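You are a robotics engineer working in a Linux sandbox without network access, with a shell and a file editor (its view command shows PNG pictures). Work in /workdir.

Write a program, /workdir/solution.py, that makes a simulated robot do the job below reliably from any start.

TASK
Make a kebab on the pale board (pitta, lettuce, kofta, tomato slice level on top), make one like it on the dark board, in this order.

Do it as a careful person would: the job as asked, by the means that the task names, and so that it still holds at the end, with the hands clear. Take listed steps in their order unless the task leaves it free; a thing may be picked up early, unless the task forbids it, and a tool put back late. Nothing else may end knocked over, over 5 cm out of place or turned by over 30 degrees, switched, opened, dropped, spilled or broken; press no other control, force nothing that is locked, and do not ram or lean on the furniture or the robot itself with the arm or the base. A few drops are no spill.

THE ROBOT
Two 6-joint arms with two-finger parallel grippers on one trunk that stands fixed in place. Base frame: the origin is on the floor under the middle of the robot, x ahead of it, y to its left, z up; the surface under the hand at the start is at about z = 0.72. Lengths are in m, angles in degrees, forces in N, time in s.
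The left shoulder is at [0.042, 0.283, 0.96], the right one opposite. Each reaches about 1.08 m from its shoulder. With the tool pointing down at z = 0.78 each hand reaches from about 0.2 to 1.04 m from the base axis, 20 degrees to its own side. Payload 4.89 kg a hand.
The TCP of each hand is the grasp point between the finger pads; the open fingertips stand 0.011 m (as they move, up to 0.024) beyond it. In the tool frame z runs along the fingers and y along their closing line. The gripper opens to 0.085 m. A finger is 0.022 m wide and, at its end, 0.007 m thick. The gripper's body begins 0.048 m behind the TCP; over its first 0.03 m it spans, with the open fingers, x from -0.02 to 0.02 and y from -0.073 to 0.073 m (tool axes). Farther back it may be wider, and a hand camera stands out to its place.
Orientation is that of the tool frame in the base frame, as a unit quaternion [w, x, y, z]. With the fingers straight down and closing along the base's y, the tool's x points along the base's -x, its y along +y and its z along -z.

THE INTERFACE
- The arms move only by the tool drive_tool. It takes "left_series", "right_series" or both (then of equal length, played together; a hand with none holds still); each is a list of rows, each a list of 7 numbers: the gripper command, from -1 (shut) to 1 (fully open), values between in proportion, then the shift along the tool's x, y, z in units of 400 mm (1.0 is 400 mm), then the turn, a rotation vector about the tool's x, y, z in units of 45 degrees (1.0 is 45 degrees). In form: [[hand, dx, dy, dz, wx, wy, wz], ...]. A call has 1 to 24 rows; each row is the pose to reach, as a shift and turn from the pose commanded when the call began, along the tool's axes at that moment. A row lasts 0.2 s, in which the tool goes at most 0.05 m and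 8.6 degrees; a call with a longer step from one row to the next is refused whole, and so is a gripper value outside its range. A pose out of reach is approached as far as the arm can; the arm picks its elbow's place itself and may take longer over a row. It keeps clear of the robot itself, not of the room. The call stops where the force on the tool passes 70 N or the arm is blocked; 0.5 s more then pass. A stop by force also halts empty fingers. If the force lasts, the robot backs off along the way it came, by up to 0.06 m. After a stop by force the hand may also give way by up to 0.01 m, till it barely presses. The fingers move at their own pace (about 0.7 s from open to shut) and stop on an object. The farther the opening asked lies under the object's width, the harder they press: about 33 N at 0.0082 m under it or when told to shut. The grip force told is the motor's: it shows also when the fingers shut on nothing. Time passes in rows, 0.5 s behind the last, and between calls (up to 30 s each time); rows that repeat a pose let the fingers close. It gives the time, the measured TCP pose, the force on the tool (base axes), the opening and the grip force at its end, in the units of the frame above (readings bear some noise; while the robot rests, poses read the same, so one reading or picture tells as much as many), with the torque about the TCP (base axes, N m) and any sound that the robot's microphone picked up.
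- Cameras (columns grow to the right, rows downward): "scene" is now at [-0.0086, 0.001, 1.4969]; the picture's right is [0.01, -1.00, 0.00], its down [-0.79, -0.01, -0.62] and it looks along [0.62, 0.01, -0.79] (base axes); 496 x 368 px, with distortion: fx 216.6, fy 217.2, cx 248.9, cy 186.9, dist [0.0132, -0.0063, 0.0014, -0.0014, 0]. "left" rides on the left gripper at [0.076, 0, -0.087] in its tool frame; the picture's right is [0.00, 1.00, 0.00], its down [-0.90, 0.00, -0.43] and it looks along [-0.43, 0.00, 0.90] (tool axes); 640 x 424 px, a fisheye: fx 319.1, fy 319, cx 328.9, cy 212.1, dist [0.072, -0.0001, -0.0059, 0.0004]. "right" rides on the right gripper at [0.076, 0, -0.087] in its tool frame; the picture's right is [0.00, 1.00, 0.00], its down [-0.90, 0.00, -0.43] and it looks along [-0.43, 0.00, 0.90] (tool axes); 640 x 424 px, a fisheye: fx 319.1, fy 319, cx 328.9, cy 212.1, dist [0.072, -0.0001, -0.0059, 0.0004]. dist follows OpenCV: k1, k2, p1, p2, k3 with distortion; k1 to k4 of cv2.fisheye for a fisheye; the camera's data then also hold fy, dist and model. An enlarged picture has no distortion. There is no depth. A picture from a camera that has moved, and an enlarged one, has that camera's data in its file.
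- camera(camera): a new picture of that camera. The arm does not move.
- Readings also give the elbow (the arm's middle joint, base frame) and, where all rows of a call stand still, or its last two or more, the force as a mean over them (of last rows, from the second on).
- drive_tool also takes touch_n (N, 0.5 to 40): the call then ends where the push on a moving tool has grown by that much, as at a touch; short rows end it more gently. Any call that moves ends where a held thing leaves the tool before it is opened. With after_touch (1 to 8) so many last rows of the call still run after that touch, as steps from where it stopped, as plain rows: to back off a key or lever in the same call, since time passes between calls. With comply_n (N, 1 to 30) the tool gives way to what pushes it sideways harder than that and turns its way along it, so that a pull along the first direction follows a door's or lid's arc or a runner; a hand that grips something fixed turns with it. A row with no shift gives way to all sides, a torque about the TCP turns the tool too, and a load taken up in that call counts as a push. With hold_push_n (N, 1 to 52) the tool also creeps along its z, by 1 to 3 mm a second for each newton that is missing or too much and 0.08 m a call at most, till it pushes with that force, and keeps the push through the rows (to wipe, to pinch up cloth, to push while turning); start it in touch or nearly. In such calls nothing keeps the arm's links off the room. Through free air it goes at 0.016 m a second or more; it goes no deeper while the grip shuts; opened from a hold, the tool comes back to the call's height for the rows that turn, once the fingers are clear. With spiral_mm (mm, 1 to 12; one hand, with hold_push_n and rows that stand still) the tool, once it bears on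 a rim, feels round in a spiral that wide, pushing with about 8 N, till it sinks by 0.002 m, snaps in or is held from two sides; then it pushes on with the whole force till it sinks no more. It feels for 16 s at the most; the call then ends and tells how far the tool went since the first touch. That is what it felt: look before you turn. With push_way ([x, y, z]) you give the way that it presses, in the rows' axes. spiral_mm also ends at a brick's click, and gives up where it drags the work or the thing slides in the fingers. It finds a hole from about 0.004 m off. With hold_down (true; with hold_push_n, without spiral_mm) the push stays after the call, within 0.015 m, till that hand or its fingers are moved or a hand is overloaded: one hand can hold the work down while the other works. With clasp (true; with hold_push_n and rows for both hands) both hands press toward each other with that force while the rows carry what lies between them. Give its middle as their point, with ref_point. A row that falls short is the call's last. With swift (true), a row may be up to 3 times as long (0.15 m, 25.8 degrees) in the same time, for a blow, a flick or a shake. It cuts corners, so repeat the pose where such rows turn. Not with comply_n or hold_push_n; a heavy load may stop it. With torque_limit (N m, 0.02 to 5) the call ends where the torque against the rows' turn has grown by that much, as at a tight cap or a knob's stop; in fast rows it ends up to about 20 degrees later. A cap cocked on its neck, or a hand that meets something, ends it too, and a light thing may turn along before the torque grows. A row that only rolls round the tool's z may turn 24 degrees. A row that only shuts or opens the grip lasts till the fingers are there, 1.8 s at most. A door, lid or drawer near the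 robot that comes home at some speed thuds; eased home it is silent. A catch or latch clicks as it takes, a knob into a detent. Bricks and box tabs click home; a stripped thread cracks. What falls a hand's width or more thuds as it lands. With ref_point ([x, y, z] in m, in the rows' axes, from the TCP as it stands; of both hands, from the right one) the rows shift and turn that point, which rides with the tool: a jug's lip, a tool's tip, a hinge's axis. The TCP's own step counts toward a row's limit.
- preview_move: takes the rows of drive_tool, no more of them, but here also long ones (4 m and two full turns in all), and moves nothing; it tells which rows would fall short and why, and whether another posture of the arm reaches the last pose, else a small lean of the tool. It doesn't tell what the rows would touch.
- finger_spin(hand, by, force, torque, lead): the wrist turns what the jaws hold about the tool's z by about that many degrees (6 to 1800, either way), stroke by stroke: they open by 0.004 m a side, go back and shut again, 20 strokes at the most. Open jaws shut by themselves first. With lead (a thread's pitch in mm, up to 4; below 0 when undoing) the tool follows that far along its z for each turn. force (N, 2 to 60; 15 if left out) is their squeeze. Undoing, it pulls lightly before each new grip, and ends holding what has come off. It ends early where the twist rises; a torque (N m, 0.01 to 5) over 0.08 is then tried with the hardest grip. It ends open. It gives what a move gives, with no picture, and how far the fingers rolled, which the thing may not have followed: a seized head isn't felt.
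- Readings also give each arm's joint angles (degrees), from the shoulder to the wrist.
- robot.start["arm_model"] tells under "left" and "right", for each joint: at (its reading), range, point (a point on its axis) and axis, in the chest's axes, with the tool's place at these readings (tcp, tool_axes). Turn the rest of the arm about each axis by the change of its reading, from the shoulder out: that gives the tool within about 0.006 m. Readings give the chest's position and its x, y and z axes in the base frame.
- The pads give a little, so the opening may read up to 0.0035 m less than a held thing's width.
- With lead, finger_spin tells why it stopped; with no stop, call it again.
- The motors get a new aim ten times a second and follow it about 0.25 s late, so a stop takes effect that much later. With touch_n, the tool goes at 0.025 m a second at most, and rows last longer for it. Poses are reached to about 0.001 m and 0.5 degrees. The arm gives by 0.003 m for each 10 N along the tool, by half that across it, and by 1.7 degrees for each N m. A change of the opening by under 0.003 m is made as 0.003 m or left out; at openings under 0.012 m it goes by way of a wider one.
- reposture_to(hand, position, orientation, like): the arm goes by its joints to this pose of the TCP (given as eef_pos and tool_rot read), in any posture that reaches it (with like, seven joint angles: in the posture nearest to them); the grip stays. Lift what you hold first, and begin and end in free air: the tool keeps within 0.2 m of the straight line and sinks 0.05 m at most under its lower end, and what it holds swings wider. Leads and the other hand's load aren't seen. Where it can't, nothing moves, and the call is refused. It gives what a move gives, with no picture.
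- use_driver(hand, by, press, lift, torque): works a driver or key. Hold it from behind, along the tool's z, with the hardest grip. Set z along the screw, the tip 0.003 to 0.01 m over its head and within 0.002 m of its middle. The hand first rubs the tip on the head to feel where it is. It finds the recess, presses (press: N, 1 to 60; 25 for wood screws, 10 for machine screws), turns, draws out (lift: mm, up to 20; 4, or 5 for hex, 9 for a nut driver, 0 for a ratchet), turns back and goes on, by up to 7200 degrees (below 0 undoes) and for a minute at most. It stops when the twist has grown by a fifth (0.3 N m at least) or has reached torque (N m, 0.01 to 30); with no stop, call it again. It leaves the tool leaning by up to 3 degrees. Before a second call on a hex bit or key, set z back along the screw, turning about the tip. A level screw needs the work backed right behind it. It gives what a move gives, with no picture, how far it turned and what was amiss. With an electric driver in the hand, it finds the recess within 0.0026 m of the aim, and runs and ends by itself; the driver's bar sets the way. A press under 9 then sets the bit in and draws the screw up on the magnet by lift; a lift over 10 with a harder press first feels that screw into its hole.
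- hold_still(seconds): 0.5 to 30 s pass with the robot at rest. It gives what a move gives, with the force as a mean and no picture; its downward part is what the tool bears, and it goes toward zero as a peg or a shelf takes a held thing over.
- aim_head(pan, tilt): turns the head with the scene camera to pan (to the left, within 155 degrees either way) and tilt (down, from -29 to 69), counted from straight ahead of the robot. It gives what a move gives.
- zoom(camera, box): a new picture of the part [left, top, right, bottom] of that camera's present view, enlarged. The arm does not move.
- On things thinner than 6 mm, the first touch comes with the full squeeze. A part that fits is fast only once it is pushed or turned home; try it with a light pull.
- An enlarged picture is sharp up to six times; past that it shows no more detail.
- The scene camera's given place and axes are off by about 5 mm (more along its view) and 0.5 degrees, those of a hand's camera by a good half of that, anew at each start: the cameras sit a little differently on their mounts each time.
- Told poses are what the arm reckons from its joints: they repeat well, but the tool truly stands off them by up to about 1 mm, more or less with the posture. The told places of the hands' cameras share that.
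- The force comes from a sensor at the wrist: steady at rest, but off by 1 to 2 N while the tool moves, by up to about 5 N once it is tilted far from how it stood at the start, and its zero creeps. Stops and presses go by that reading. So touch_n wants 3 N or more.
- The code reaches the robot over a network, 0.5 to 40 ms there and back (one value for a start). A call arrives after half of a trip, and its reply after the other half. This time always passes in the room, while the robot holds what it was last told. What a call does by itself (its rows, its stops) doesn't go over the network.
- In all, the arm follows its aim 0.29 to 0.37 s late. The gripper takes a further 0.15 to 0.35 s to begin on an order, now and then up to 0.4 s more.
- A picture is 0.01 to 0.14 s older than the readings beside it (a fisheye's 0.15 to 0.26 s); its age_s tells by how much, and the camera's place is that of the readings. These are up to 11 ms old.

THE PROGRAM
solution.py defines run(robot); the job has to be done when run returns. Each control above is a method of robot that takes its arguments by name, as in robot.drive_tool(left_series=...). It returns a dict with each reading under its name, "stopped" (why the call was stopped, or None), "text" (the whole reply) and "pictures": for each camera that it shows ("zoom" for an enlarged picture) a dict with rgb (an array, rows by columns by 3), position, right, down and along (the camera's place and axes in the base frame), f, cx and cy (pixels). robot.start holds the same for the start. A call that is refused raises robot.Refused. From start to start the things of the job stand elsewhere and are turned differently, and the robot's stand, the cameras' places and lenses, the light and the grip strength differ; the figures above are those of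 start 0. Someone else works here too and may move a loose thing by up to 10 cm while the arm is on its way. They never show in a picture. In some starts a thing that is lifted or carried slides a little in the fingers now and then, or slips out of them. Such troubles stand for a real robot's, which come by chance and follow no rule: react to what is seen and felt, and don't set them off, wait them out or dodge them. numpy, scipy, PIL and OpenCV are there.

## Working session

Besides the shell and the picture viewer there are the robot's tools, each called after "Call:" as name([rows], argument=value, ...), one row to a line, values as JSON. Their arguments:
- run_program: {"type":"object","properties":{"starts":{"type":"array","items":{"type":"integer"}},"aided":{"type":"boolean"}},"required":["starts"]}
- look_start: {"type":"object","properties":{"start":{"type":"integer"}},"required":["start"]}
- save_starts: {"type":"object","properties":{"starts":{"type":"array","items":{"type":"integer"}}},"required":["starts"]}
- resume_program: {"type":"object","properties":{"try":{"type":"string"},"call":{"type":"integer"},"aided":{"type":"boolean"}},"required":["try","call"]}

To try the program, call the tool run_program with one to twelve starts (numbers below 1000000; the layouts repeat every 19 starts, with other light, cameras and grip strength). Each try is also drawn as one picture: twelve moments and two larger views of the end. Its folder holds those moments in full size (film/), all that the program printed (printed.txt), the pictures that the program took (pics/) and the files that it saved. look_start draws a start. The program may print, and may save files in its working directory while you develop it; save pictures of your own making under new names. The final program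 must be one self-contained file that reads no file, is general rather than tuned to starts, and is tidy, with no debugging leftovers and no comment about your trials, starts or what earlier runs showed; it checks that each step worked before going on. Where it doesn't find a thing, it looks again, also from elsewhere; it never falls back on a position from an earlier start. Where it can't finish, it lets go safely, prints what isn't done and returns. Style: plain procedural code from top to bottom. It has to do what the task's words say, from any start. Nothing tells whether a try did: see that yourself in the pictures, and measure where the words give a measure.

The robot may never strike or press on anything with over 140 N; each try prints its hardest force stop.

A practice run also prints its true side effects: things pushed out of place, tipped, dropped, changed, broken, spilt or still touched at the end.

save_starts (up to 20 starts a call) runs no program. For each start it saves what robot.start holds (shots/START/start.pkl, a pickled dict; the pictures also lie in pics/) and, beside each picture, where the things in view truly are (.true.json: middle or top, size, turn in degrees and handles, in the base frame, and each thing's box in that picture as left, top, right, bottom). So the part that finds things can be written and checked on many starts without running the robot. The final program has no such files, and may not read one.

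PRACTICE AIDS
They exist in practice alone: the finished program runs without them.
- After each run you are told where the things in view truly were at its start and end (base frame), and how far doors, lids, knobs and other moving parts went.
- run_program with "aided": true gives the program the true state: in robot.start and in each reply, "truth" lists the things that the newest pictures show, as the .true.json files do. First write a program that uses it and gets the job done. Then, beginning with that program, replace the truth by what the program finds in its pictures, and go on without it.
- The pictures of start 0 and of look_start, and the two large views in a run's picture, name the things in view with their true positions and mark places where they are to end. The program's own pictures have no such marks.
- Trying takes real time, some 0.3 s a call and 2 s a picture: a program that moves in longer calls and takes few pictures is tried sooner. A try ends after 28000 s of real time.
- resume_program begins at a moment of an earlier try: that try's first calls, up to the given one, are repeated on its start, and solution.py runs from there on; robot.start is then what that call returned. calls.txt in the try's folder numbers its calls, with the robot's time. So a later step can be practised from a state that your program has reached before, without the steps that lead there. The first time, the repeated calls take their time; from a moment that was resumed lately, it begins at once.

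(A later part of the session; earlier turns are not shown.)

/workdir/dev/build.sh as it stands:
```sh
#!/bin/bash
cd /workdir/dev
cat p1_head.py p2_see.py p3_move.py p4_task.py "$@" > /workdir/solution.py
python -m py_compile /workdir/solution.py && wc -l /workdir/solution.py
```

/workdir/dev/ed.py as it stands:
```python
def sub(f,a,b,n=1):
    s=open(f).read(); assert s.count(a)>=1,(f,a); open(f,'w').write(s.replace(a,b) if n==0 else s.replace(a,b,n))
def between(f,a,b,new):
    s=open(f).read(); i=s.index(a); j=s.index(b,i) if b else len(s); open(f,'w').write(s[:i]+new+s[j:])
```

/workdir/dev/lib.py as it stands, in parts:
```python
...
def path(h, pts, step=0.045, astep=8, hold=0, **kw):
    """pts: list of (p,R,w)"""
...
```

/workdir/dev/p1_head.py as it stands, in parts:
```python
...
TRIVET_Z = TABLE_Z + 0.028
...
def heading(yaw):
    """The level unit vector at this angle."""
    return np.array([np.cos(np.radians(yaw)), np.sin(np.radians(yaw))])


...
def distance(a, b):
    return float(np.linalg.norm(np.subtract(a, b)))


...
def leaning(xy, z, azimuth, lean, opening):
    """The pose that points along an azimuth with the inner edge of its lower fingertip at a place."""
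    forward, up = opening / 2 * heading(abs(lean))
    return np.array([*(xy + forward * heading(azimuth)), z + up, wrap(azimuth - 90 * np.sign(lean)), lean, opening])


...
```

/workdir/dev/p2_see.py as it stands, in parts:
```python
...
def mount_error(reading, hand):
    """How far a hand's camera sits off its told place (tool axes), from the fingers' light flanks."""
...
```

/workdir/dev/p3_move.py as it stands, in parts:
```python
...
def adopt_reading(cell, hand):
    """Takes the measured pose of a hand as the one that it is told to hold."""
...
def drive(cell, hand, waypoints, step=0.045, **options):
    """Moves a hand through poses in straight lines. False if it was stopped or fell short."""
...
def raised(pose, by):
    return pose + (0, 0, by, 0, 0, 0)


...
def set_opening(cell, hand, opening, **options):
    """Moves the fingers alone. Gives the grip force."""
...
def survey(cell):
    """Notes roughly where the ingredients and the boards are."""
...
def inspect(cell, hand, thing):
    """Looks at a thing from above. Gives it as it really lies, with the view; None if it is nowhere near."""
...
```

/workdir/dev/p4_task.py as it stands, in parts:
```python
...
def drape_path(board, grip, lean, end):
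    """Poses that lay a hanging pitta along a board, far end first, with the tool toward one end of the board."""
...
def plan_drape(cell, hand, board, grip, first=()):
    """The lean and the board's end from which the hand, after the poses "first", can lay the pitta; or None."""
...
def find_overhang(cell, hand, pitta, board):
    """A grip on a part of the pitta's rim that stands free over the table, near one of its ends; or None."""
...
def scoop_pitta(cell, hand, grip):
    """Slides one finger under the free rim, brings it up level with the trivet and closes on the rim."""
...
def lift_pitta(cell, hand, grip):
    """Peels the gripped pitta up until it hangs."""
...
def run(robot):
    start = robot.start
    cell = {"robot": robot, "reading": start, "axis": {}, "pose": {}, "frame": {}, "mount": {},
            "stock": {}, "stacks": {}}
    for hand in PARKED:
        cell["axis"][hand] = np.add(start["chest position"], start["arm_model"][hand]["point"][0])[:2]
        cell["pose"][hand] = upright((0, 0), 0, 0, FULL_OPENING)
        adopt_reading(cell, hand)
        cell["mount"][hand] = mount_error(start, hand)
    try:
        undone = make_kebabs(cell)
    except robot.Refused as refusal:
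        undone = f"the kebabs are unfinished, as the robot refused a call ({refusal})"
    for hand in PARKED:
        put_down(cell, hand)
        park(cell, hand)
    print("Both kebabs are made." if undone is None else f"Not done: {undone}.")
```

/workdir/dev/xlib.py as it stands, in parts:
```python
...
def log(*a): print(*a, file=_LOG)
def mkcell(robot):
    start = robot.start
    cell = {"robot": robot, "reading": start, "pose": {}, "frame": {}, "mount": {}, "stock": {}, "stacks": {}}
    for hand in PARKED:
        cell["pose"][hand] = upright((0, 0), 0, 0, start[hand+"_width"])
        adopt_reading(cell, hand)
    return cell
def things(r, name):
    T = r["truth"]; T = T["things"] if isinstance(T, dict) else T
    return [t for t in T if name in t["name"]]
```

View /tmp/a.png

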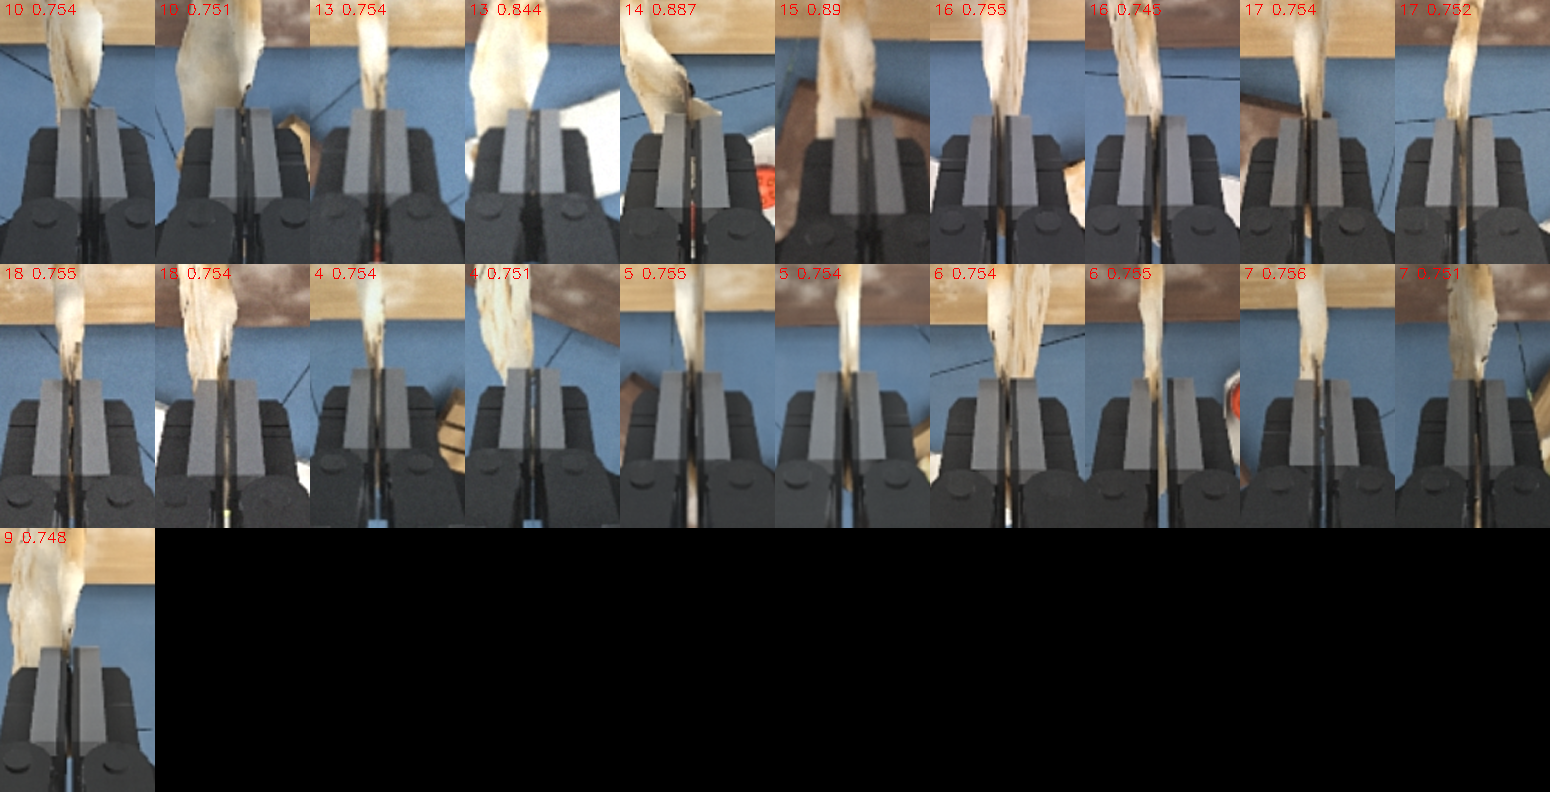

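```bash
cd /workdir/dev; cat xlib.py; cat > e13.py <<'E'
ASKS = [0.0042, 0.006, 0.005]
def truth_pitta(r, xy):
    T = things(r, "warm pitta"); 
    return min(T, key=lambda t: distance(t["centre"][:2], xy)) if T else None
def run(robot):
    global squeeze, follow_stack
    cell = mkcell(robot); hand = "left"
    survey(cell)
    for ask in (0.006, 0.005, 0.0042, 0.003):
        set_opening(cell, hand, 0.016); t0 = cell["reading"]["t"]; f = set_opening(cell, hand, ask)
        log("EMPTY", ask, cell["reading"]["left_width"], f, round(cell["reading"]["t"] - t0, 1))
    follow_stack = lambda *a: True
    k = int(abs(robot.start["left_eef_pos"][0]) * 1e4)
    triv = things(robot.start, "slatted trivet")
    for p in list(cell["stock"]["pitta"]):
        tv = min(triv, key=lambda t: distance(t["centre"][:2], p["xy"])) if triv else None
        if tv is None or distance(tv["centre"][:2], p["xy"]) > 0.05: tv = {"centre": [*p["xy"], 0], "yaw": p["yaw"]}
        fake = {"kind": "pale board", "xy": np.array(tv["centre"][:2]), "yaw": tv["yaw"], "z": 0.73}
        for c in range(4):
            ask = ASKS[k % len(ASKS)]; k += 1
            p = inspect(cell, hand, dict(p, xy=fake["xy"]))
            if p is None or "rim" in p: log("GONE"); break
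            p["z"] = TRIVET_Z
            grip = find_overhang(cell, hand, p, fake)
            if grip is None: log("NOOVER"); break
            def squeeze(cell, hand, o, free):
                t0 = cell["reading"]["t"]; f = set_opening(cell, hand, ask)
                cell["res"] = f"ask {ask} w {cell['reading']['left_width']} gf {f} dt {cell['reading']['t'] - t0:.1f} z {grip['z']:.3f} r {grip['radius']:.3f}"; return True
            if not scoop_pitta(cell, hand, grip): log("NOSCOOP"); continue
            lift_pitta(cell, hand, grip); hang = cell["pose"][hand]
            drive(cell, hand, [hang + (0, 0.12, 0, 30, 0, 0), hang + (-0.05, -0.02, 0, -30, 0, 0), hang], step=0.035)
            r = cell["reading"]; t = truth_pitta(r, hang[:2]); held = t and t["top_z"] > 0.9
            s = cell["res"] + f" | hang w {r['left_width']} gf {r['left_grip_force']} top {t and t['top_z']}"
            if not held: log("RES", s, "DROPPED"); p = dict(p); continue
            lean, end = plan_drape(cell, hand, fake, grip) or (grip["lean"], 0)
            op = hang[5]; path = [np.append(q[:5], op) for q in drape_path(fake, grip, lean, end)]
            drive(cell, hand, path[:1], step=0.03); drive(cell, hand, path[1:], step=0.02)
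            a = truth_pitta(cell["reading"], fake["xy"])
            azimuth, low = fake["yaw"] + end + grip["slant"], path[-1]
            drive(cell, hand, [leaning(low[:2], low[2], azimuth, lean, 0.022)])
            back = leaning(low[:2] - 0.03 * heading(azimuth), low[2] + 0.006, azimuth, lean, 0.022)
            drive(cell, hand, [back], step=0.01); b = truth_pitta(cell["reading"], fake["xy"])
            drive(cell, hand, [raised(back, 0.04)]); c_ = truth_pitta(cell["reading"], fake["xy"])
            log("RES", s, f"| drag {distance(a['centre'], b['centre']) * 1000:.0f} top {c_['top_z']}", "HOOKED" if c_["top_z"] > 0.78 else "")
            if c_["top_z"] > 0.78:
                set_opening(cell, hand, 0.085); drive(cell, hand, [raised(cell["pose"][hand], 0.1)]); break
E
```

```text
import time
_LOG = open("log.txt", "w", buffering=1)
def log(*a): print(*a, file=_LOG)
def mkcell(robot):
    start = robot.start
    cell = {"robot": robot, "reading": start, "pose": {}, "frame": {}, "mount": {}, "stock": {}, "stacks": {}}
    for hand in PARKED:
        cell["pose"][hand] = upright((0, 0), 0, 0, start[hand+"_width"])
        adopt_reading(cell, hand)
    return cell
def things(r, name):
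    T = r["truth"]; T = T["things"] if isinstance(T, dict) else T
    return [t for t in T if name in t["name"]]
```

```bash
cd /workdir/dev; python - <<'E'
from ed import *
sub('xlib.py','"reading": start, "pose"','"reading": start, "axis": {}, "pose"')
sub('xlib.py','        adopt_reading(cell, hand)\n','        adopt_reading(cell, hand)\n        cell["axis"][hand] = np.add(start["chest position"], start["arm_model"][hand]["point"][0])[:2]\n        if "pictures" in start and hand in start["pictures"]: cell["mount"][hand] = mount_error(start, hand)\n        else: cell["mount"][hand] = np.zeros(3)\n')
sub('xlib.py','T = r["truth"]; T = T["things"] if isinstance(T, dict) else T','T = r.get("truth") or []; T = T["things"] if isinstance(T, dict) else T')
E
./build.sh xlib.py e13.py
```

```text
986 /workdir/solution.py
```

Call:
run_program(starts=[14,15,13,16,9,5,10,6], aided=true)

```text
start 14: the program ran to its end; ended at 215 s after 130 calls; force stops 0; side effects: none; picture: runs/021_start14/film.png
truly, at the start (base frame, m): warm pitta middle [0.64, 0.43, 0.751]; warm pitta middle [0.827, 0.376, 0.751]; cos lettuce leaf middle [0.717, -0.347, 0.732], turned -105.0 degrees; cos lettuce leaf middle [0.812, -0.373, 0.732], turned -105.0 degrees; lamb kofta middle [0.568, -0.311, 0.734]; lamb kofta middle [0.636, -0.332, 0.733]; tomato slice middle [0.792, 0.169, 0.729]; tomato slice middle [0.811, 0.096, 0.729]; pale board middle [0.584, 0.162, 0.729], turned 75.0 degrees; dark board middle [0.525, -0.071, 0.729], turned 11.0 degrees; slatted trivet middle [0.64, 0.429, 0.734], turned -92.0 degrees; white fillings tray middle [0.694, -0.343, 0.726], turned -105.0 degrees; slatted trivet middle [0.827, 0.377, 0.734], turned -93.0 degrees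; white tomato dish middle [0.801, 0.133, 0.724], turned -76.0 degrees
truly, at the end (base frame, m): warm pitta middle [0.638, 0.427, 0.751]; warm pitta middle [0.827, 0.467, 0.737]; cos lettuce leaf middle [0.717, -0.347, 0.732], turned -105.0 degrees; cos lettuce leaf middle [0.812, -0.373, 0.732], turned -105.0 degrees; lamb kofta middle [0.568, -0.311, 0.734]; lamb kofta middle [0.636, -0.332, 0.733]; tomato slice middle [0.792, 0.169, 0.729]; tomato slice middle [0.811, 0.096, 0.729]; pale board middle [0.584, 0.162, 0.729], turned 75.0 degrees; dark board middle [0.525, -0.071, 0.729], turned 11.0 degrees; slatted trivet middle [0.827, 0.377, 0.734], turned -93.0 degrees; white tomato dish middle [0.801, 0.133, 0.724], turned -76.0 degrees; slatted trivet middle [0.639, 0.425, 0.734], turned -93.0 degrees; white fillings tray middle [0.694, -0.343, 0.726], turned -105.0 degrees

start 15: the program crashed; ended at 76 s after 43 calls; force stops 0; side effects: none; picture: runs/021_start15/film.png
truly, at the start (base frame, m): warm pitta middle [0.62, 0.332, 0.751]; warm pitta middle [0.793, 0.301, 0.751]; cos lettuce leaf middle [0.666, -0.4, 0.732], turned -87.0 degrees; cos lettuce leaf middle [0.764, -0.395, 0.732], turned -87.0 degrees; lamb kofta middle [0.513, -0.412, 0.734]; lamb kofta middle [0.584, -0.411, 0.733]; tomato slice middle [0.831, -0.101, 0.729]; tomato slice middle [0.864, -0.169, 0.729]; pale board middle [0.56, 0.09, 0.729], turned 16.0 degrees; dark board middle [0.625, -0.13, 0.729], turned -92.0 degrees; slatted trivet middle [0.62, 0.331, 0.734], turned -80.0 degrees; slatted trivet middle [0.794, 0.302, 0.734], turned -105.0 degrees; white fillings tray middle [0.643, -0.403, 0.726], turned -87.0 degrees
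truly, at the end (base frame, m): warm pitta middle [0.619, 0.329, 0.751]; warm pitta middle [0.793, 0.301, 0.751]; cos lettuce leaf middle [0.666, -0.4, 0.732], turned -87.0 degrees; cos lettuce leaf middle [0.764, -0.395, 0.732], turned -87.0 degrees; lamb kofta middle [0.513, -0.412, 0.734]; lamb kofta middle [0.584, -0.411, 0.733]; tomato slice middle [0.831, -0.101, 0.729]; tomato slice middle [0.864, -0.169, 0.729]; pale board middle [0.56, 0.09, 0.729], turned 16.0 degrees; dark board middle [0.625, -0.13, 0.729], turned -92.0 degrees; slatted trivet middle [0.62, 0.331, 0.734], turned -80.0 degrees; slatted trivet middle [0.794, 0.302, 0.734], turned -105.0 degrees; white fillings tray middle [0.643, -0.403, 0.726], turned -87.0 degrees
Traceback (most recent call last):
  File "solution.py", line 961, in run
    p = inspect(cell, hand, dict(p, xy=fake["xy"]))
  File "solution.py", line 583, in inspect
    view = look_from(cell, hand, thing["xy"] + 0.03 * heading(yaw), thing["z"] + height, yaw)
  File "solution.py", line 496, in look_from
    travel(cell, hand, upright(cell["axis"][hand] + out, z, yaw, opening))
    ~~~~~~^^^^^^^^^^^^^^^^^^^^^^^^^^^^^^^^^^^^^^^^^^^^^^^^^^^^^^^^^^^^^^^^
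  File "solution.py", line 403, in travel
    return drive(cell, hand, waypoints + [goal])
  File "solution.py", line 382, in drive
    reading = cell["reading"] = cell["robot"].drive_tool(**rows_to(cell, hand, part), **options)
                                ~~~~~~~~~~~~~~~~~~~~~~~~^^^^^^^^^^^^^^^^^^^^^^^^^^^^^^^^^^^^^^^^
Refused: row 1 steps farther than a row can; nothing moved

start 13: the program ran to its end; ended at 181 s after 98 calls; force stops 0; side effects: none; picture: runs/021_start13/film.png
truly, at the start (base frame, m): warm pitta middle [0.46, 0.426, 0.751]; warm pitta middle [0.752, 0.332, 0.751]; cos lettuce leaf middle [0.565, -0.298, 0.732], turned -89.0 degrees; cos lettuce leaf middle [0.663, -0.296, 0.732], turned -89.0 degrees; lamb kofta middle [0.411, -0.303, 0.734]; lamb kofta middle [0.482, -0.304, 0.733]; tomato slice middle [0.739, 0.0, 0.729]; tomato slice middle [0.766, -0.071, 0.729]; pale board middle [0.535, 0.196, 0.729], turned -134.0 degrees; dark board middle [0.568, -0.061, 0.729], turned -92.0 degrees; slatted trivet middle [0.459, 0.425, 0.734], turned -60.0 degrees; white fillings tray middle [0.541, -0.3, 0.726], turned -89.0 degrees; slatted trivet middle [0.752, 0.332, 0.734], turned -121.0 degrees; white tomato dish middle [0.753, -0.035, 0.724], turned -70.0 degrees
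truly, at the end (base frame, m): warm pitta middle [0.46, 0.42, 0.751]; warm pitta middle [0.753, 0.336, 0.751]; cos lettuce leaf middle [0.565, -0.298, 0.732], turned -89.0 degrees; cos lettuce leaf middle [0.663, -0.296, 0.732], turned -89.0 degrees; lamb kofta middle [0.411, -0.303, 0.734]; lamb kofta middle [0.482, -0.304, 0.733]; tomato slice middle [0.739, 0.0, 0.729]; tomato slice middle [0.766, -0.071, 0.729]; pale board middle [0.535, 0.196, 0.729], turned -134.0 degrees; dark board middle [0.568, -0.061, 0.729], turned -92.0 degrees; slatted trivet middle [0.752, 0.332, 0.734], turned -121.0 degrees; slatted trivet middle [0.461, 0.422, 0.734], turned -61.0 degrees; white tomato dish middle [0.753, -0.035, 0.724], turned -70.0 degrees; white fillings tray middle [0.541, -0.3, 0.726], turned -89.0 degrees

start 16: the program ran to its end; ended at 62 s after 40 calls; force stops 0; side effects: warm pitta is still touched; picture: runs/021_start16/film.png
truly, at the start (base frame, m): warm pitta middle [0.59, 0.415, 0.751]; warm pitta middle [0.798, 0.289, 0.751]; cos lettuce leaf middle [0.652, -0.303, 0.732], turned -86.0 degrees; cos lettuce leaf middle [0.75, -0.296, 0.732], turned -86.0 degrees; lamb kofta middle [0.499, -0.317, 0.734]; lamb kofta middle [0.571, -0.315, 0.733]; tomato slice middle [0.813, 0.083, 0.729]; tomato slice middle [0.794, 0.01, 0.729]; pale board middle [0.587, 0.173, 0.729], turned 92.0 degrees; dark board middle [0.55, -0.064, 0.729], turned -86.0 degrees; slatted trivet middle [0.59, 0.414, 0.734], turned -67.0 degrees; white fillings tray middle [0.629, -0.306, 0.726], turned -86.0 degrees; slatted trivet middle [0.798, 0.29, 0.734], turned -70.0 degrees; white tomato dish middle [0.803, 0.047, 0.724], turned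 -104.0 degrees
truly, at the end (base frame, m): warm pitta middle [0.834, 0.334, 0.8]; warm pitta middle [0.799, 0.289, 0.751]; cos lettuce leaf middle [0.652, -0.303, 0.732], turned -86.0 degrees; cos lettuce leaf middle [0.75, -0.296, 0.732], turned -86.0 degrees; lamb kofta middle [0.499, -0.317, 0.734]; lamb kofta middle [0.571, -0.315, 0.733]; tomato slice middle [0.813, 0.083, 0.729]; tomato slice middle [0.794, 0.01, 0.729]; pale board middle [0.587, 0.173, 0.729], turned 92.0 degrees; dark board middle [0.55, -0.064, 0.729], turned -86.0 degrees; slatted trivet middle [0.798, 0.29, 0.734], turned -70.0 degrees; white tomato dish middle [0.803, 0.047, 0.724], turned -104.0 degrees; slatted trivet middle [0.59, 0.414, 0.734], turned -67.0 degrees; white fillings tray middle [0.629, -0.306, 0.726], turned -86.0 degrees

start 9: the program crashed; ended at 76 s after 43 calls; force stops 0; side effects: none; picture: runs/021_start9/film.png
truly, at the start (base frame, m): warm pitta middle [0.446, 0.241, 0.751]; warm pitta middle [0.7, 0.195, 0.751]; cos lettuce leaf middle [0.558, -0.493, 0.732], turned -73.0 degrees; cos lettuce leaf middle [0.653, -0.464, 0.732], turned -73.0 degrees; lamb kofta middle [0.412, -0.541, 0.734]; lamb kofta middle [0.481, -0.522, 0.733]; tomato slice middle [0.75, -0.041, 0.729]; tomato slice middle [0.744, -0.116, 0.729]; pale board middle [0.387, -0.019, 0.729], turned 98.0 degrees; dark board middle [0.566, -0.202, 0.729], turned -86.0 degrees; slatted trivet middle [0.7, 0.196, 0.734], turned -74.0 degrees; white fillings tray middle [0.537, -0.501, 0.726], turned -73.0 degrees; white tomato dish middle [0.747, -0.078, 0.724], turned -94.0 degrees; slatted trivet middle [0.446, 0.24, 0.734], turned -85.0 degrees
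truly, at the end (base frame, m): warm pitta middle [0.446, 0.241, 0.751]; warm pitta middle [0.699, 0.196, 0.751]; cos lettuce leaf middle [0.558, -0.493, 0.732], turned -73.0 degrees; cos lettuce leaf middle [0.653, -0.464, 0.732], turned -73.0 degrees; lamb kofta middle [0.412, -0.541, 0.734]; lamb kofta middle [0.481, -0.522, 0.733]; tomato slice middle [0.75, -0.041, 0.729]; tomato slice middle [0.744, -0.116, 0.729]; pale board middle [0.387, -0.019, 0.729], turned 98.0 degrees; dark board middle [0.566, -0.202, 0.729], turned -86.0 degrees; slatted trivet middle [0.7, 0.196, 0.734], turned -74.0 degrees; white fillings tray middle [0.537, -0.501, 0.726], turned -73.0 degrees; slatted trivet middle [0.446, 0.24, 0.734], turned -85.0 degrees; white tomato dish middle [0.747, -0.078, 0.724], turned -94.0 degrees
Traceback (most recent call last):
  File "solution.py", line 961, in run
    p = inspect(cell, hand, dict(p, xy=fake["xy"]))
  File "solution.py", line 583, in inspect
    view = look_from(cell, hand, thing["xy"] + 0.03 * heading(yaw), thing["z"] + height, yaw)
  File "solution.py", line 496, in look_from
    travel(cell, hand, upright(cell["axis"][hand] + out, z, yaw, opening))
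    ~~~~~~^^^^^^^^^^^^^^^^^^^^^^^^^^^^^^^^^^^^^^^^^^^^^^^^^^^^^^^^^^^^^^^^
  File "solution.py", line 403, in travel
    return drive(cell, hand, waypoints + [goal])
  File "solution.py", line 382, in drive
    reading = cell["reading"] = cell["robot"].drive_tool(**rows_to(cell, hand, part), **options)
                                ~~~~~~~~~~~~~~~~~~~~~~~~^^^^^^^^^^^^^^^^^^^^^^^^^^^^^^^^^^^^^^^^
Refused: row 1 steps farther than a row can; nothing moved

start 5: the program crashed; ended at 104 s after 59 calls; force stops 0; side effects: none; picture: runs/021_start5/film.png
truly, at the start (base frame, m): warm pitta middle [0.676, 0.364, 0.751]; warm pitta middle [0.861, 0.327, 0.751]; cos lettuce leaf middle [0.702, -0.382, 0.732], turned -89.0 degrees; cos lettuce leaf middle [0.801, -0.381, 0.732], turned -89.0 degrees; lamb kofta middle [0.549, -0.386, 0.734]; lamb kofta middle [0.62, -0.388, 0.733]; tomato slice middle [0.913, 0.127, 0.729]; tomato slice middle [0.872, 0.062, 0.729]; pale board middle [0.635, 0.163, 0.729], turned 2.0 degrees; dark board middle [0.605, -0.088, 0.729], turned -40.0 degrees; slatted trivet middle [0.676, 0.364, 0.734], turned -97.0 degrees; white fillings tray middle [0.679, -0.384, 0.726], turned -89.0 degrees; slatted trivet middle [0.861, 0.327, 0.734], turned -66.0 degrees; white tomato dish middle [0.893, 0.094, 0.724], turned -122.0 degrees
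truly, at the end (base frame, m): warm pitta middle [0.712, 0.468, 0.727]; warm pitta middle [0.88, 0.299, 0.747]; cos lettuce leaf middle [0.702, -0.382, 0.732], turned -89.0 degrees; cos lettuce leaf middle [0.801, -0.381, 0.732], turned -89.0 degrees; lamb kofta middle [0.549, -0.386, 0.734]; lamb kofta middle [0.62, -0.388, 0.733]; tomato slice middle [0.913, 0.127, 0.729]; tomato slice middle [0.872, 0.062, 0.729]; pale board middle [0.635, 0.163, 0.729], turned 2.0 degrees; dark board middle [0.605, -0.088, 0.729], turned -40.0 degrees; slatted trivet middle [0.861, 0.327, 0.734], turned -66.0 degrees; slatted trivet middle [0.676, 0.363, 0.734], turned -97.0 degrees; white tomato dish middle [0.893, 0.094, 0.724], turned -122.0 degrees; white fillings tray middle [0.679, -0.384, 0.726], turned -89.0 degrees
Traceback (most recent call last):
  File "solution.py", line 961, in run
    p = inspect(cell, hand, dict(p, xy=fake["xy"]))
  File "solution.py", line 583, in inspect
    view = look_from(cell, hand, thing["xy"] + 0.03 * heading(yaw), thing["z"] + height, yaw)
  File "solution.py", line 496, in look_from
    travel(cell, hand, upright(cell["axis"][hand] + out, z, yaw, opening))
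    ~~~~~~^^^^^^^^^^^^^^^^^^^^^^^^^^^^^^^^^^^^^^^^^^^^^^^^^^^^^^^^^^^^^^^^
  File "solution.py", line 403, in travel
    return drive(cell, hand, waypoints + [goal])
  File "solution.py", line 382, in drive
    reading = cell["reading"] = cell["robot"].drive_tool(**rows_to(cell, hand, part), **options)
                                ~~~~~~~~~~~~~~~~~~~~~~~~^^^^^^^^^^^^^^^^^^^^^^^^^^^^^^^^^^^^^^^^
Refused: row 1 steps farther than a row can; nothing moved

start 10: the program ran to its end; ended at 124 s after 70 calls; force stops 0; side effects: warm pitta is still touched; picture: runs/021_start10/film.png
truly, at the start (base frame, m): warm pitta middle [0.615, 0.415, 0.751]; warm pitta middle [0.794, 0.447, 0.751]; cos lettuce leaf middle [0.768, -0.316, 0.732], turned -87.0 degrees; cos lettuce leaf middle [0.867, -0.311, 0.732], turned -87.0 degrees; lamb kofta middle [0.615, -0.327, 0.734]; lamb kofta middle [0.686, -0.326, 0.733]; tomato slice middle [0.837, -0.002, 0.729]; tomato slice middle [0.873, -0.069, 0.729]; pale board middle [0.596, 0.194, 0.729], turned 122.0 degrees; dark board middle [0.592, -0.071, 0.729], turned 163.0 degrees; slatted trivet middle [0.614, 0.415, 0.734], turned -116.0 degrees; slatted trivet middle [0.794, 0.447, 0.734], turned -78.0 degrees; white fillings tray middle [0.745, -0.319, 0.726], turned -87.0 degrees; white tomato dish middle [0.855, -0.036, 0.724], turned -61.0 degrees
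truly, at the end (base frame, m): warm pitta middle [0.781, 0.425, 0.802]; warm pitta middle [0.795, 0.446, 0.751]; cos lettuce leaf middle [0.768, -0.316, 0.732], turned -87.0 degrees; cos lettuce leaf middle [0.867, -0.311, 0.732], turned -87.0 degrees; lamb kofta middle [0.615, -0.327, 0.734]; lamb kofta middle [0.686, -0.326, 0.733]; tomato slice middle [0.837, -0.002, 0.729]; tomato slice middle [0.873, -0.069, 0.729]; pale board middle [0.596, 0.194, 0.729], turned 122.0 degrees; dark board middle [0.592, -0.071, 0.729], turned 163.0 degrees; slatted trivet middle [0.794, 0.447, 0.734], turned -78.0 degrees; slatted trivet middle [0.614, 0.415, 0.734], turned -116.0 degrees

start 6: the program ran to its end; ended at 159 s after 86 calls; force stops 0; side effects: none; picture: runs/021_start6/film.png
truly, at the start (base frame, m): warm pitta middle [0.507, 0.411, 0.751]; warm pitta middle [0.786, 0.324, 0.751]; cos lettuce leaf middle [0.648, -0.342, 0.732], turned -102.0 degrees; cos lettuce leaf middle [0.745, -0.363, 0.732], turned -102.0 degrees; lamb kofta middle [0.498, -0.312, 0.734]; lamb kofta middle [0.567, -0.33, 0.733]; tomato slice middle [0.776, 0.097, 0.729]; tomato slice middle [0.768, 0.022, 0.729]; pale board middle [0.548, 0.179, 0.729], turned -107.0 degrees; dark board middle [0.589, -0.074, 0.729], turned -97.0 degrees; white fillings tray middle [0.625, -0.339, 0.726], turned -102.0 degrees; white tomato dish middle [0.772, 0.059, 0.724], turned -96.0 degrees; slatted trivet middle [0.507, 0.41, 0.734], turned -91.0 degrees; slatted trivet middle [0.786, 0.324, 0.734], turned -66.0 degrees
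truly, at the end (base frame, m): warm pitta middle [0.509, 0.374, 0.746]; warm pitta middle [0.805, 0.287, 0.748]; cos lettuce leaf middle [0.648, -0.342, 0.732], turned -102.0 degrees; cos lettuce leaf middle [0.745, -0.363, 0.732], turned -102.0 degrees; lamb kofta middle [0.498, -0.312, 0.734]; lamb kofta middle [0.567, -0.33, 0.733]; tomato slice middle [0.776, 0.097, 0.729]; tomato slice middle [0.768, 0.022, 0.729]; pale board middle [0.548, 0.179, 0.729], turned -107.0 degrees; dark board middle [0.589, -0.074, 0.729], turned -97.0 degrees; slatted trivet middle [0.793, 0.305, 0.734], turned -68.0 degrees; white tomato dish middle [0.772, 0.059, 0.724], turned -96.0 degrees; white fillings tray middle [0.625, -0.339, 0.726], turned -102.0 degrees; slatted trivet middle [0.507, 0.41, 0.734], turned -91.0 degrees
```

```bash
cd /workdir/runs; for d in 021_*; do echo == $d; grep EMPTY $d/log.txt | sed 's/EMPTY//' | tr '\n' ';'; echo; grep -v EMPTY $d/log.txt; done
```

```text
== 021_start10
 0.006 0.0053 0.0 1.3; 0.005 0.0043 0.0 1.3; 0.0042 0.0043 0.0 1.7; 0.003 0.0033 0.0 1.3;
RES ask 0.006 w 0.0007 gf 21.5 dt 1.5 z 0.748 r 0.087 | hang w 0.0007 gf 21.2 top 0.966 | drag 1 top 0.755 
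RES ask 0.005 w 0.0026 gf 1.1 dt 5.6 z 0.750 r 0.087 | hang w 0.0026 gf 0.7 top 0.969 | drag 1 top 0.755 
RES ask 0.0042 w 0.0003 gf 34.0 dt 1.3 z 0.750 r 0.091 | hang w 0.0003 gf 33.6 top 0.966 | drag 8 top 0.821 HOOKED
GONE
== 021_start13
 0.006 0.0053 0.1 1.3; 0.005 0.0047 0.0 1.3; 0.0042 0.0037 0.0 1.3; 0.003 0.0028 0.1 1.3;
RES ask 0.0042 w 0.0012 gf 12.2 dt 1.5 z 0.744 r 0.088 | hang w 0.0012 gf 11.6 top 0.97 | drag 2 top 0.755 
RES ask 0.006 w 0.0068 gf 0.2 dt 1.1 z 0.747 r 0.083 | hang w 0.0068 gf 0.1 top 0.755 DROPPED
RES ask 0.005 w 0.0031 gf 1.3 dt 5.7 z 0.748 r 0.082 | hang w 0.0025 gf 1.1 top 0.97 | drag 2 top 0.755 
RES ask 0.0042 w 0.0019 gf 3.5 dt 5.7 z 0.746 r 0.091 | hang w 0.0015 gf 2.5 top 0.965 | drag 1 top 0.755 
RES ask 0.006 w 0.0012 gf 12.5 dt 1.5 z 0.750 r 0.088 | hang w 0.0012 gf 12.7 top 0.967 | drag 1 top 0.755 
GONE
== 021_start14
 0.006 0.0051 0.2 1.2; 0.005 0.0048 0.1 1.2; 0.0042 0.0035 0.1 1.1; 0.003 0.0029 0.1 1.2;
RES ask 0.005 w 0.0035 gf 1.6 dt 5.6 z 0.740 r 0.090 | hang w 0.0029 gf 1.1 top 0.972 | drag 2 top 0.755 
RES ask 0.0042 w 0.0008 gf 20.5 dt 1.2 z 0.753 r 0.084 | hang w 0.0008 gf 19.9 top 0.964 | drag 2 top 0.755 
RES ask 0.006 w 0.0067 gf 0.1 dt 1.2 z 0.748 r 0.086 | hang w 0.0067 gf 0.1 top 0.755 DROPPED
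RES ask 0.005 w 0.0008 gf 26.7 dt 1.4 z 0.749 r 0.086 | hang w 0.0008 gf 26.4 top 0.966 | drag 2 top 0.755 
RES ask 0.0042 w 0.0008 gf 26.7 dt 1.6 z 0.743 r 0.089 | hang w 0.0008 gf 26.6 top 0.969 | drag 1 top 0.755 
RES ask 0.006 w 0.0061 gf 0.3 dt 1.2 z 0.742 r 0.095 | hang w 0.0056 gf 0.0 top 0.755 DROPPED
RES ask 0.005 w 0.0029 gf 1.0 dt 1.2 z 0.740 r 0.089 | hang w 0.0045 gf 0.1 top 0.758 DROPPED
NOOVER
== 021_start15
 0.006 0.0068 0.0 1.3; 0.005 0.0039 0.1 1.2; 0.0042 0.0039 0.1 1.3; 0.003 0.0023 0.1 1.3;
RES ask 0.0042 w 0.0023 gf 3.4 dt 5.7 z 0.744 r 0.089 | hang w 0.0021 gf 2.1 top 0.971 | drag 2 top 0.755 
RES ask 0.006 w 0.0068 gf 0.1 dt 1.3 z 0.748 r 0.085 | hang w 0.0065 gf 0.1 top 0.755 DROPPED
== 021_start16
 0.006 0.0052 0.1 1.2; 0.005 0.0048 0.1 1.0; 0.0042 0.0037 0.0 1.2; 0.003 0.003 0.0 1.2;
RES ask 0.006 w 0.0011 gf 13.5 dt 1.4 z 0.750 r 0.086 | hang w 0.0011 gf 13.5 top 0.966 | drag 24 top 0.81 HOOKED
GONE
== 021_start5
 0.006 0.0051 0.0 1.2; 0.005 0.0043 0.1 1.2; 0.0042 0.0031 0.1 1.2; 0.003 0.0023 0.1 1.2;
RES ask 0.005 w 0.0035 gf 1.3 dt 5.6 z 0.748 r 0.087 | hang w 0.0043 gf 0.0 top 0.74 DROPPED
GONE
RES ask 0.006 w 0.0012 gf 13.9 dt 1.4 z 0.749 r 0.088 | hang w 0.0012 gf 13.4 top 0.967 | drag 1 top 0.755 
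RES ask 0.005 w 0.0039 gf 1.1 dt 1.0 z 0.744 r 0.087 | hang w 0.0047 gf 0.0 top 0.756 DROPPED
== 021_start6
 0.006 0.006 0.1 1.3; 0.005 0.006 0.2 1.3; 0.0042 0.0041 0.1 1.3; 0.003 0.0019 0.0 1.3;
RES ask 0.005 w 0.0041 gf 1.5 dt 5.7 z 0.745 r 0.088 | hang w 0.0041 gf 0.1 top 0.756 DROPPED
GONE
RES ask 0.006 w 0.0041 gf 1.6 dt 1.5 z 0.746 r 0.088 | hang w 0.0031 gf 0.2 top 0.968 | drag 3 top 0.756 
RES ask 0.005 w 0.0036 gf 1.0 dt 1.1 z 0.739 r 0.081 | hang w 0.0031 gf 0.3 top 0.968 | drag 2 top 0.755 
RES ask 0.0042 w 0.0036 gf 0.9 dt 5.7 z 0.748 r 0.087 | hang w 0.0043 gf 0.0 top 0.756 DROPPED
RES ask 0.006 w 0.006 gf 0.1 dt 1.3 z 0.742 r 0.084 | hang w 0.006 gf 0.0 top 0.756 DROPPED
== 021_start9
 0.006 0.006 0.0 1.4; 0.005 0.0039 0.0 1.2; 0.0042 0.0045 0.0 1.4; 0.003 0.0027 0.1 1.3;
RES ask 0.0042 w 0.0012 gf 18.5 dt 1.2 z 0.752 r 0.087 | hang w 0.0012 gf 18.6 top 0.967 | drag 1 top 0.755 
RES ask 0.006 w 0.0063 gf 0.0 dt 1.2 z 0.747 r 0.087 | hang w 0.0063 gf 0.1 top 0.755 DROPPED
```

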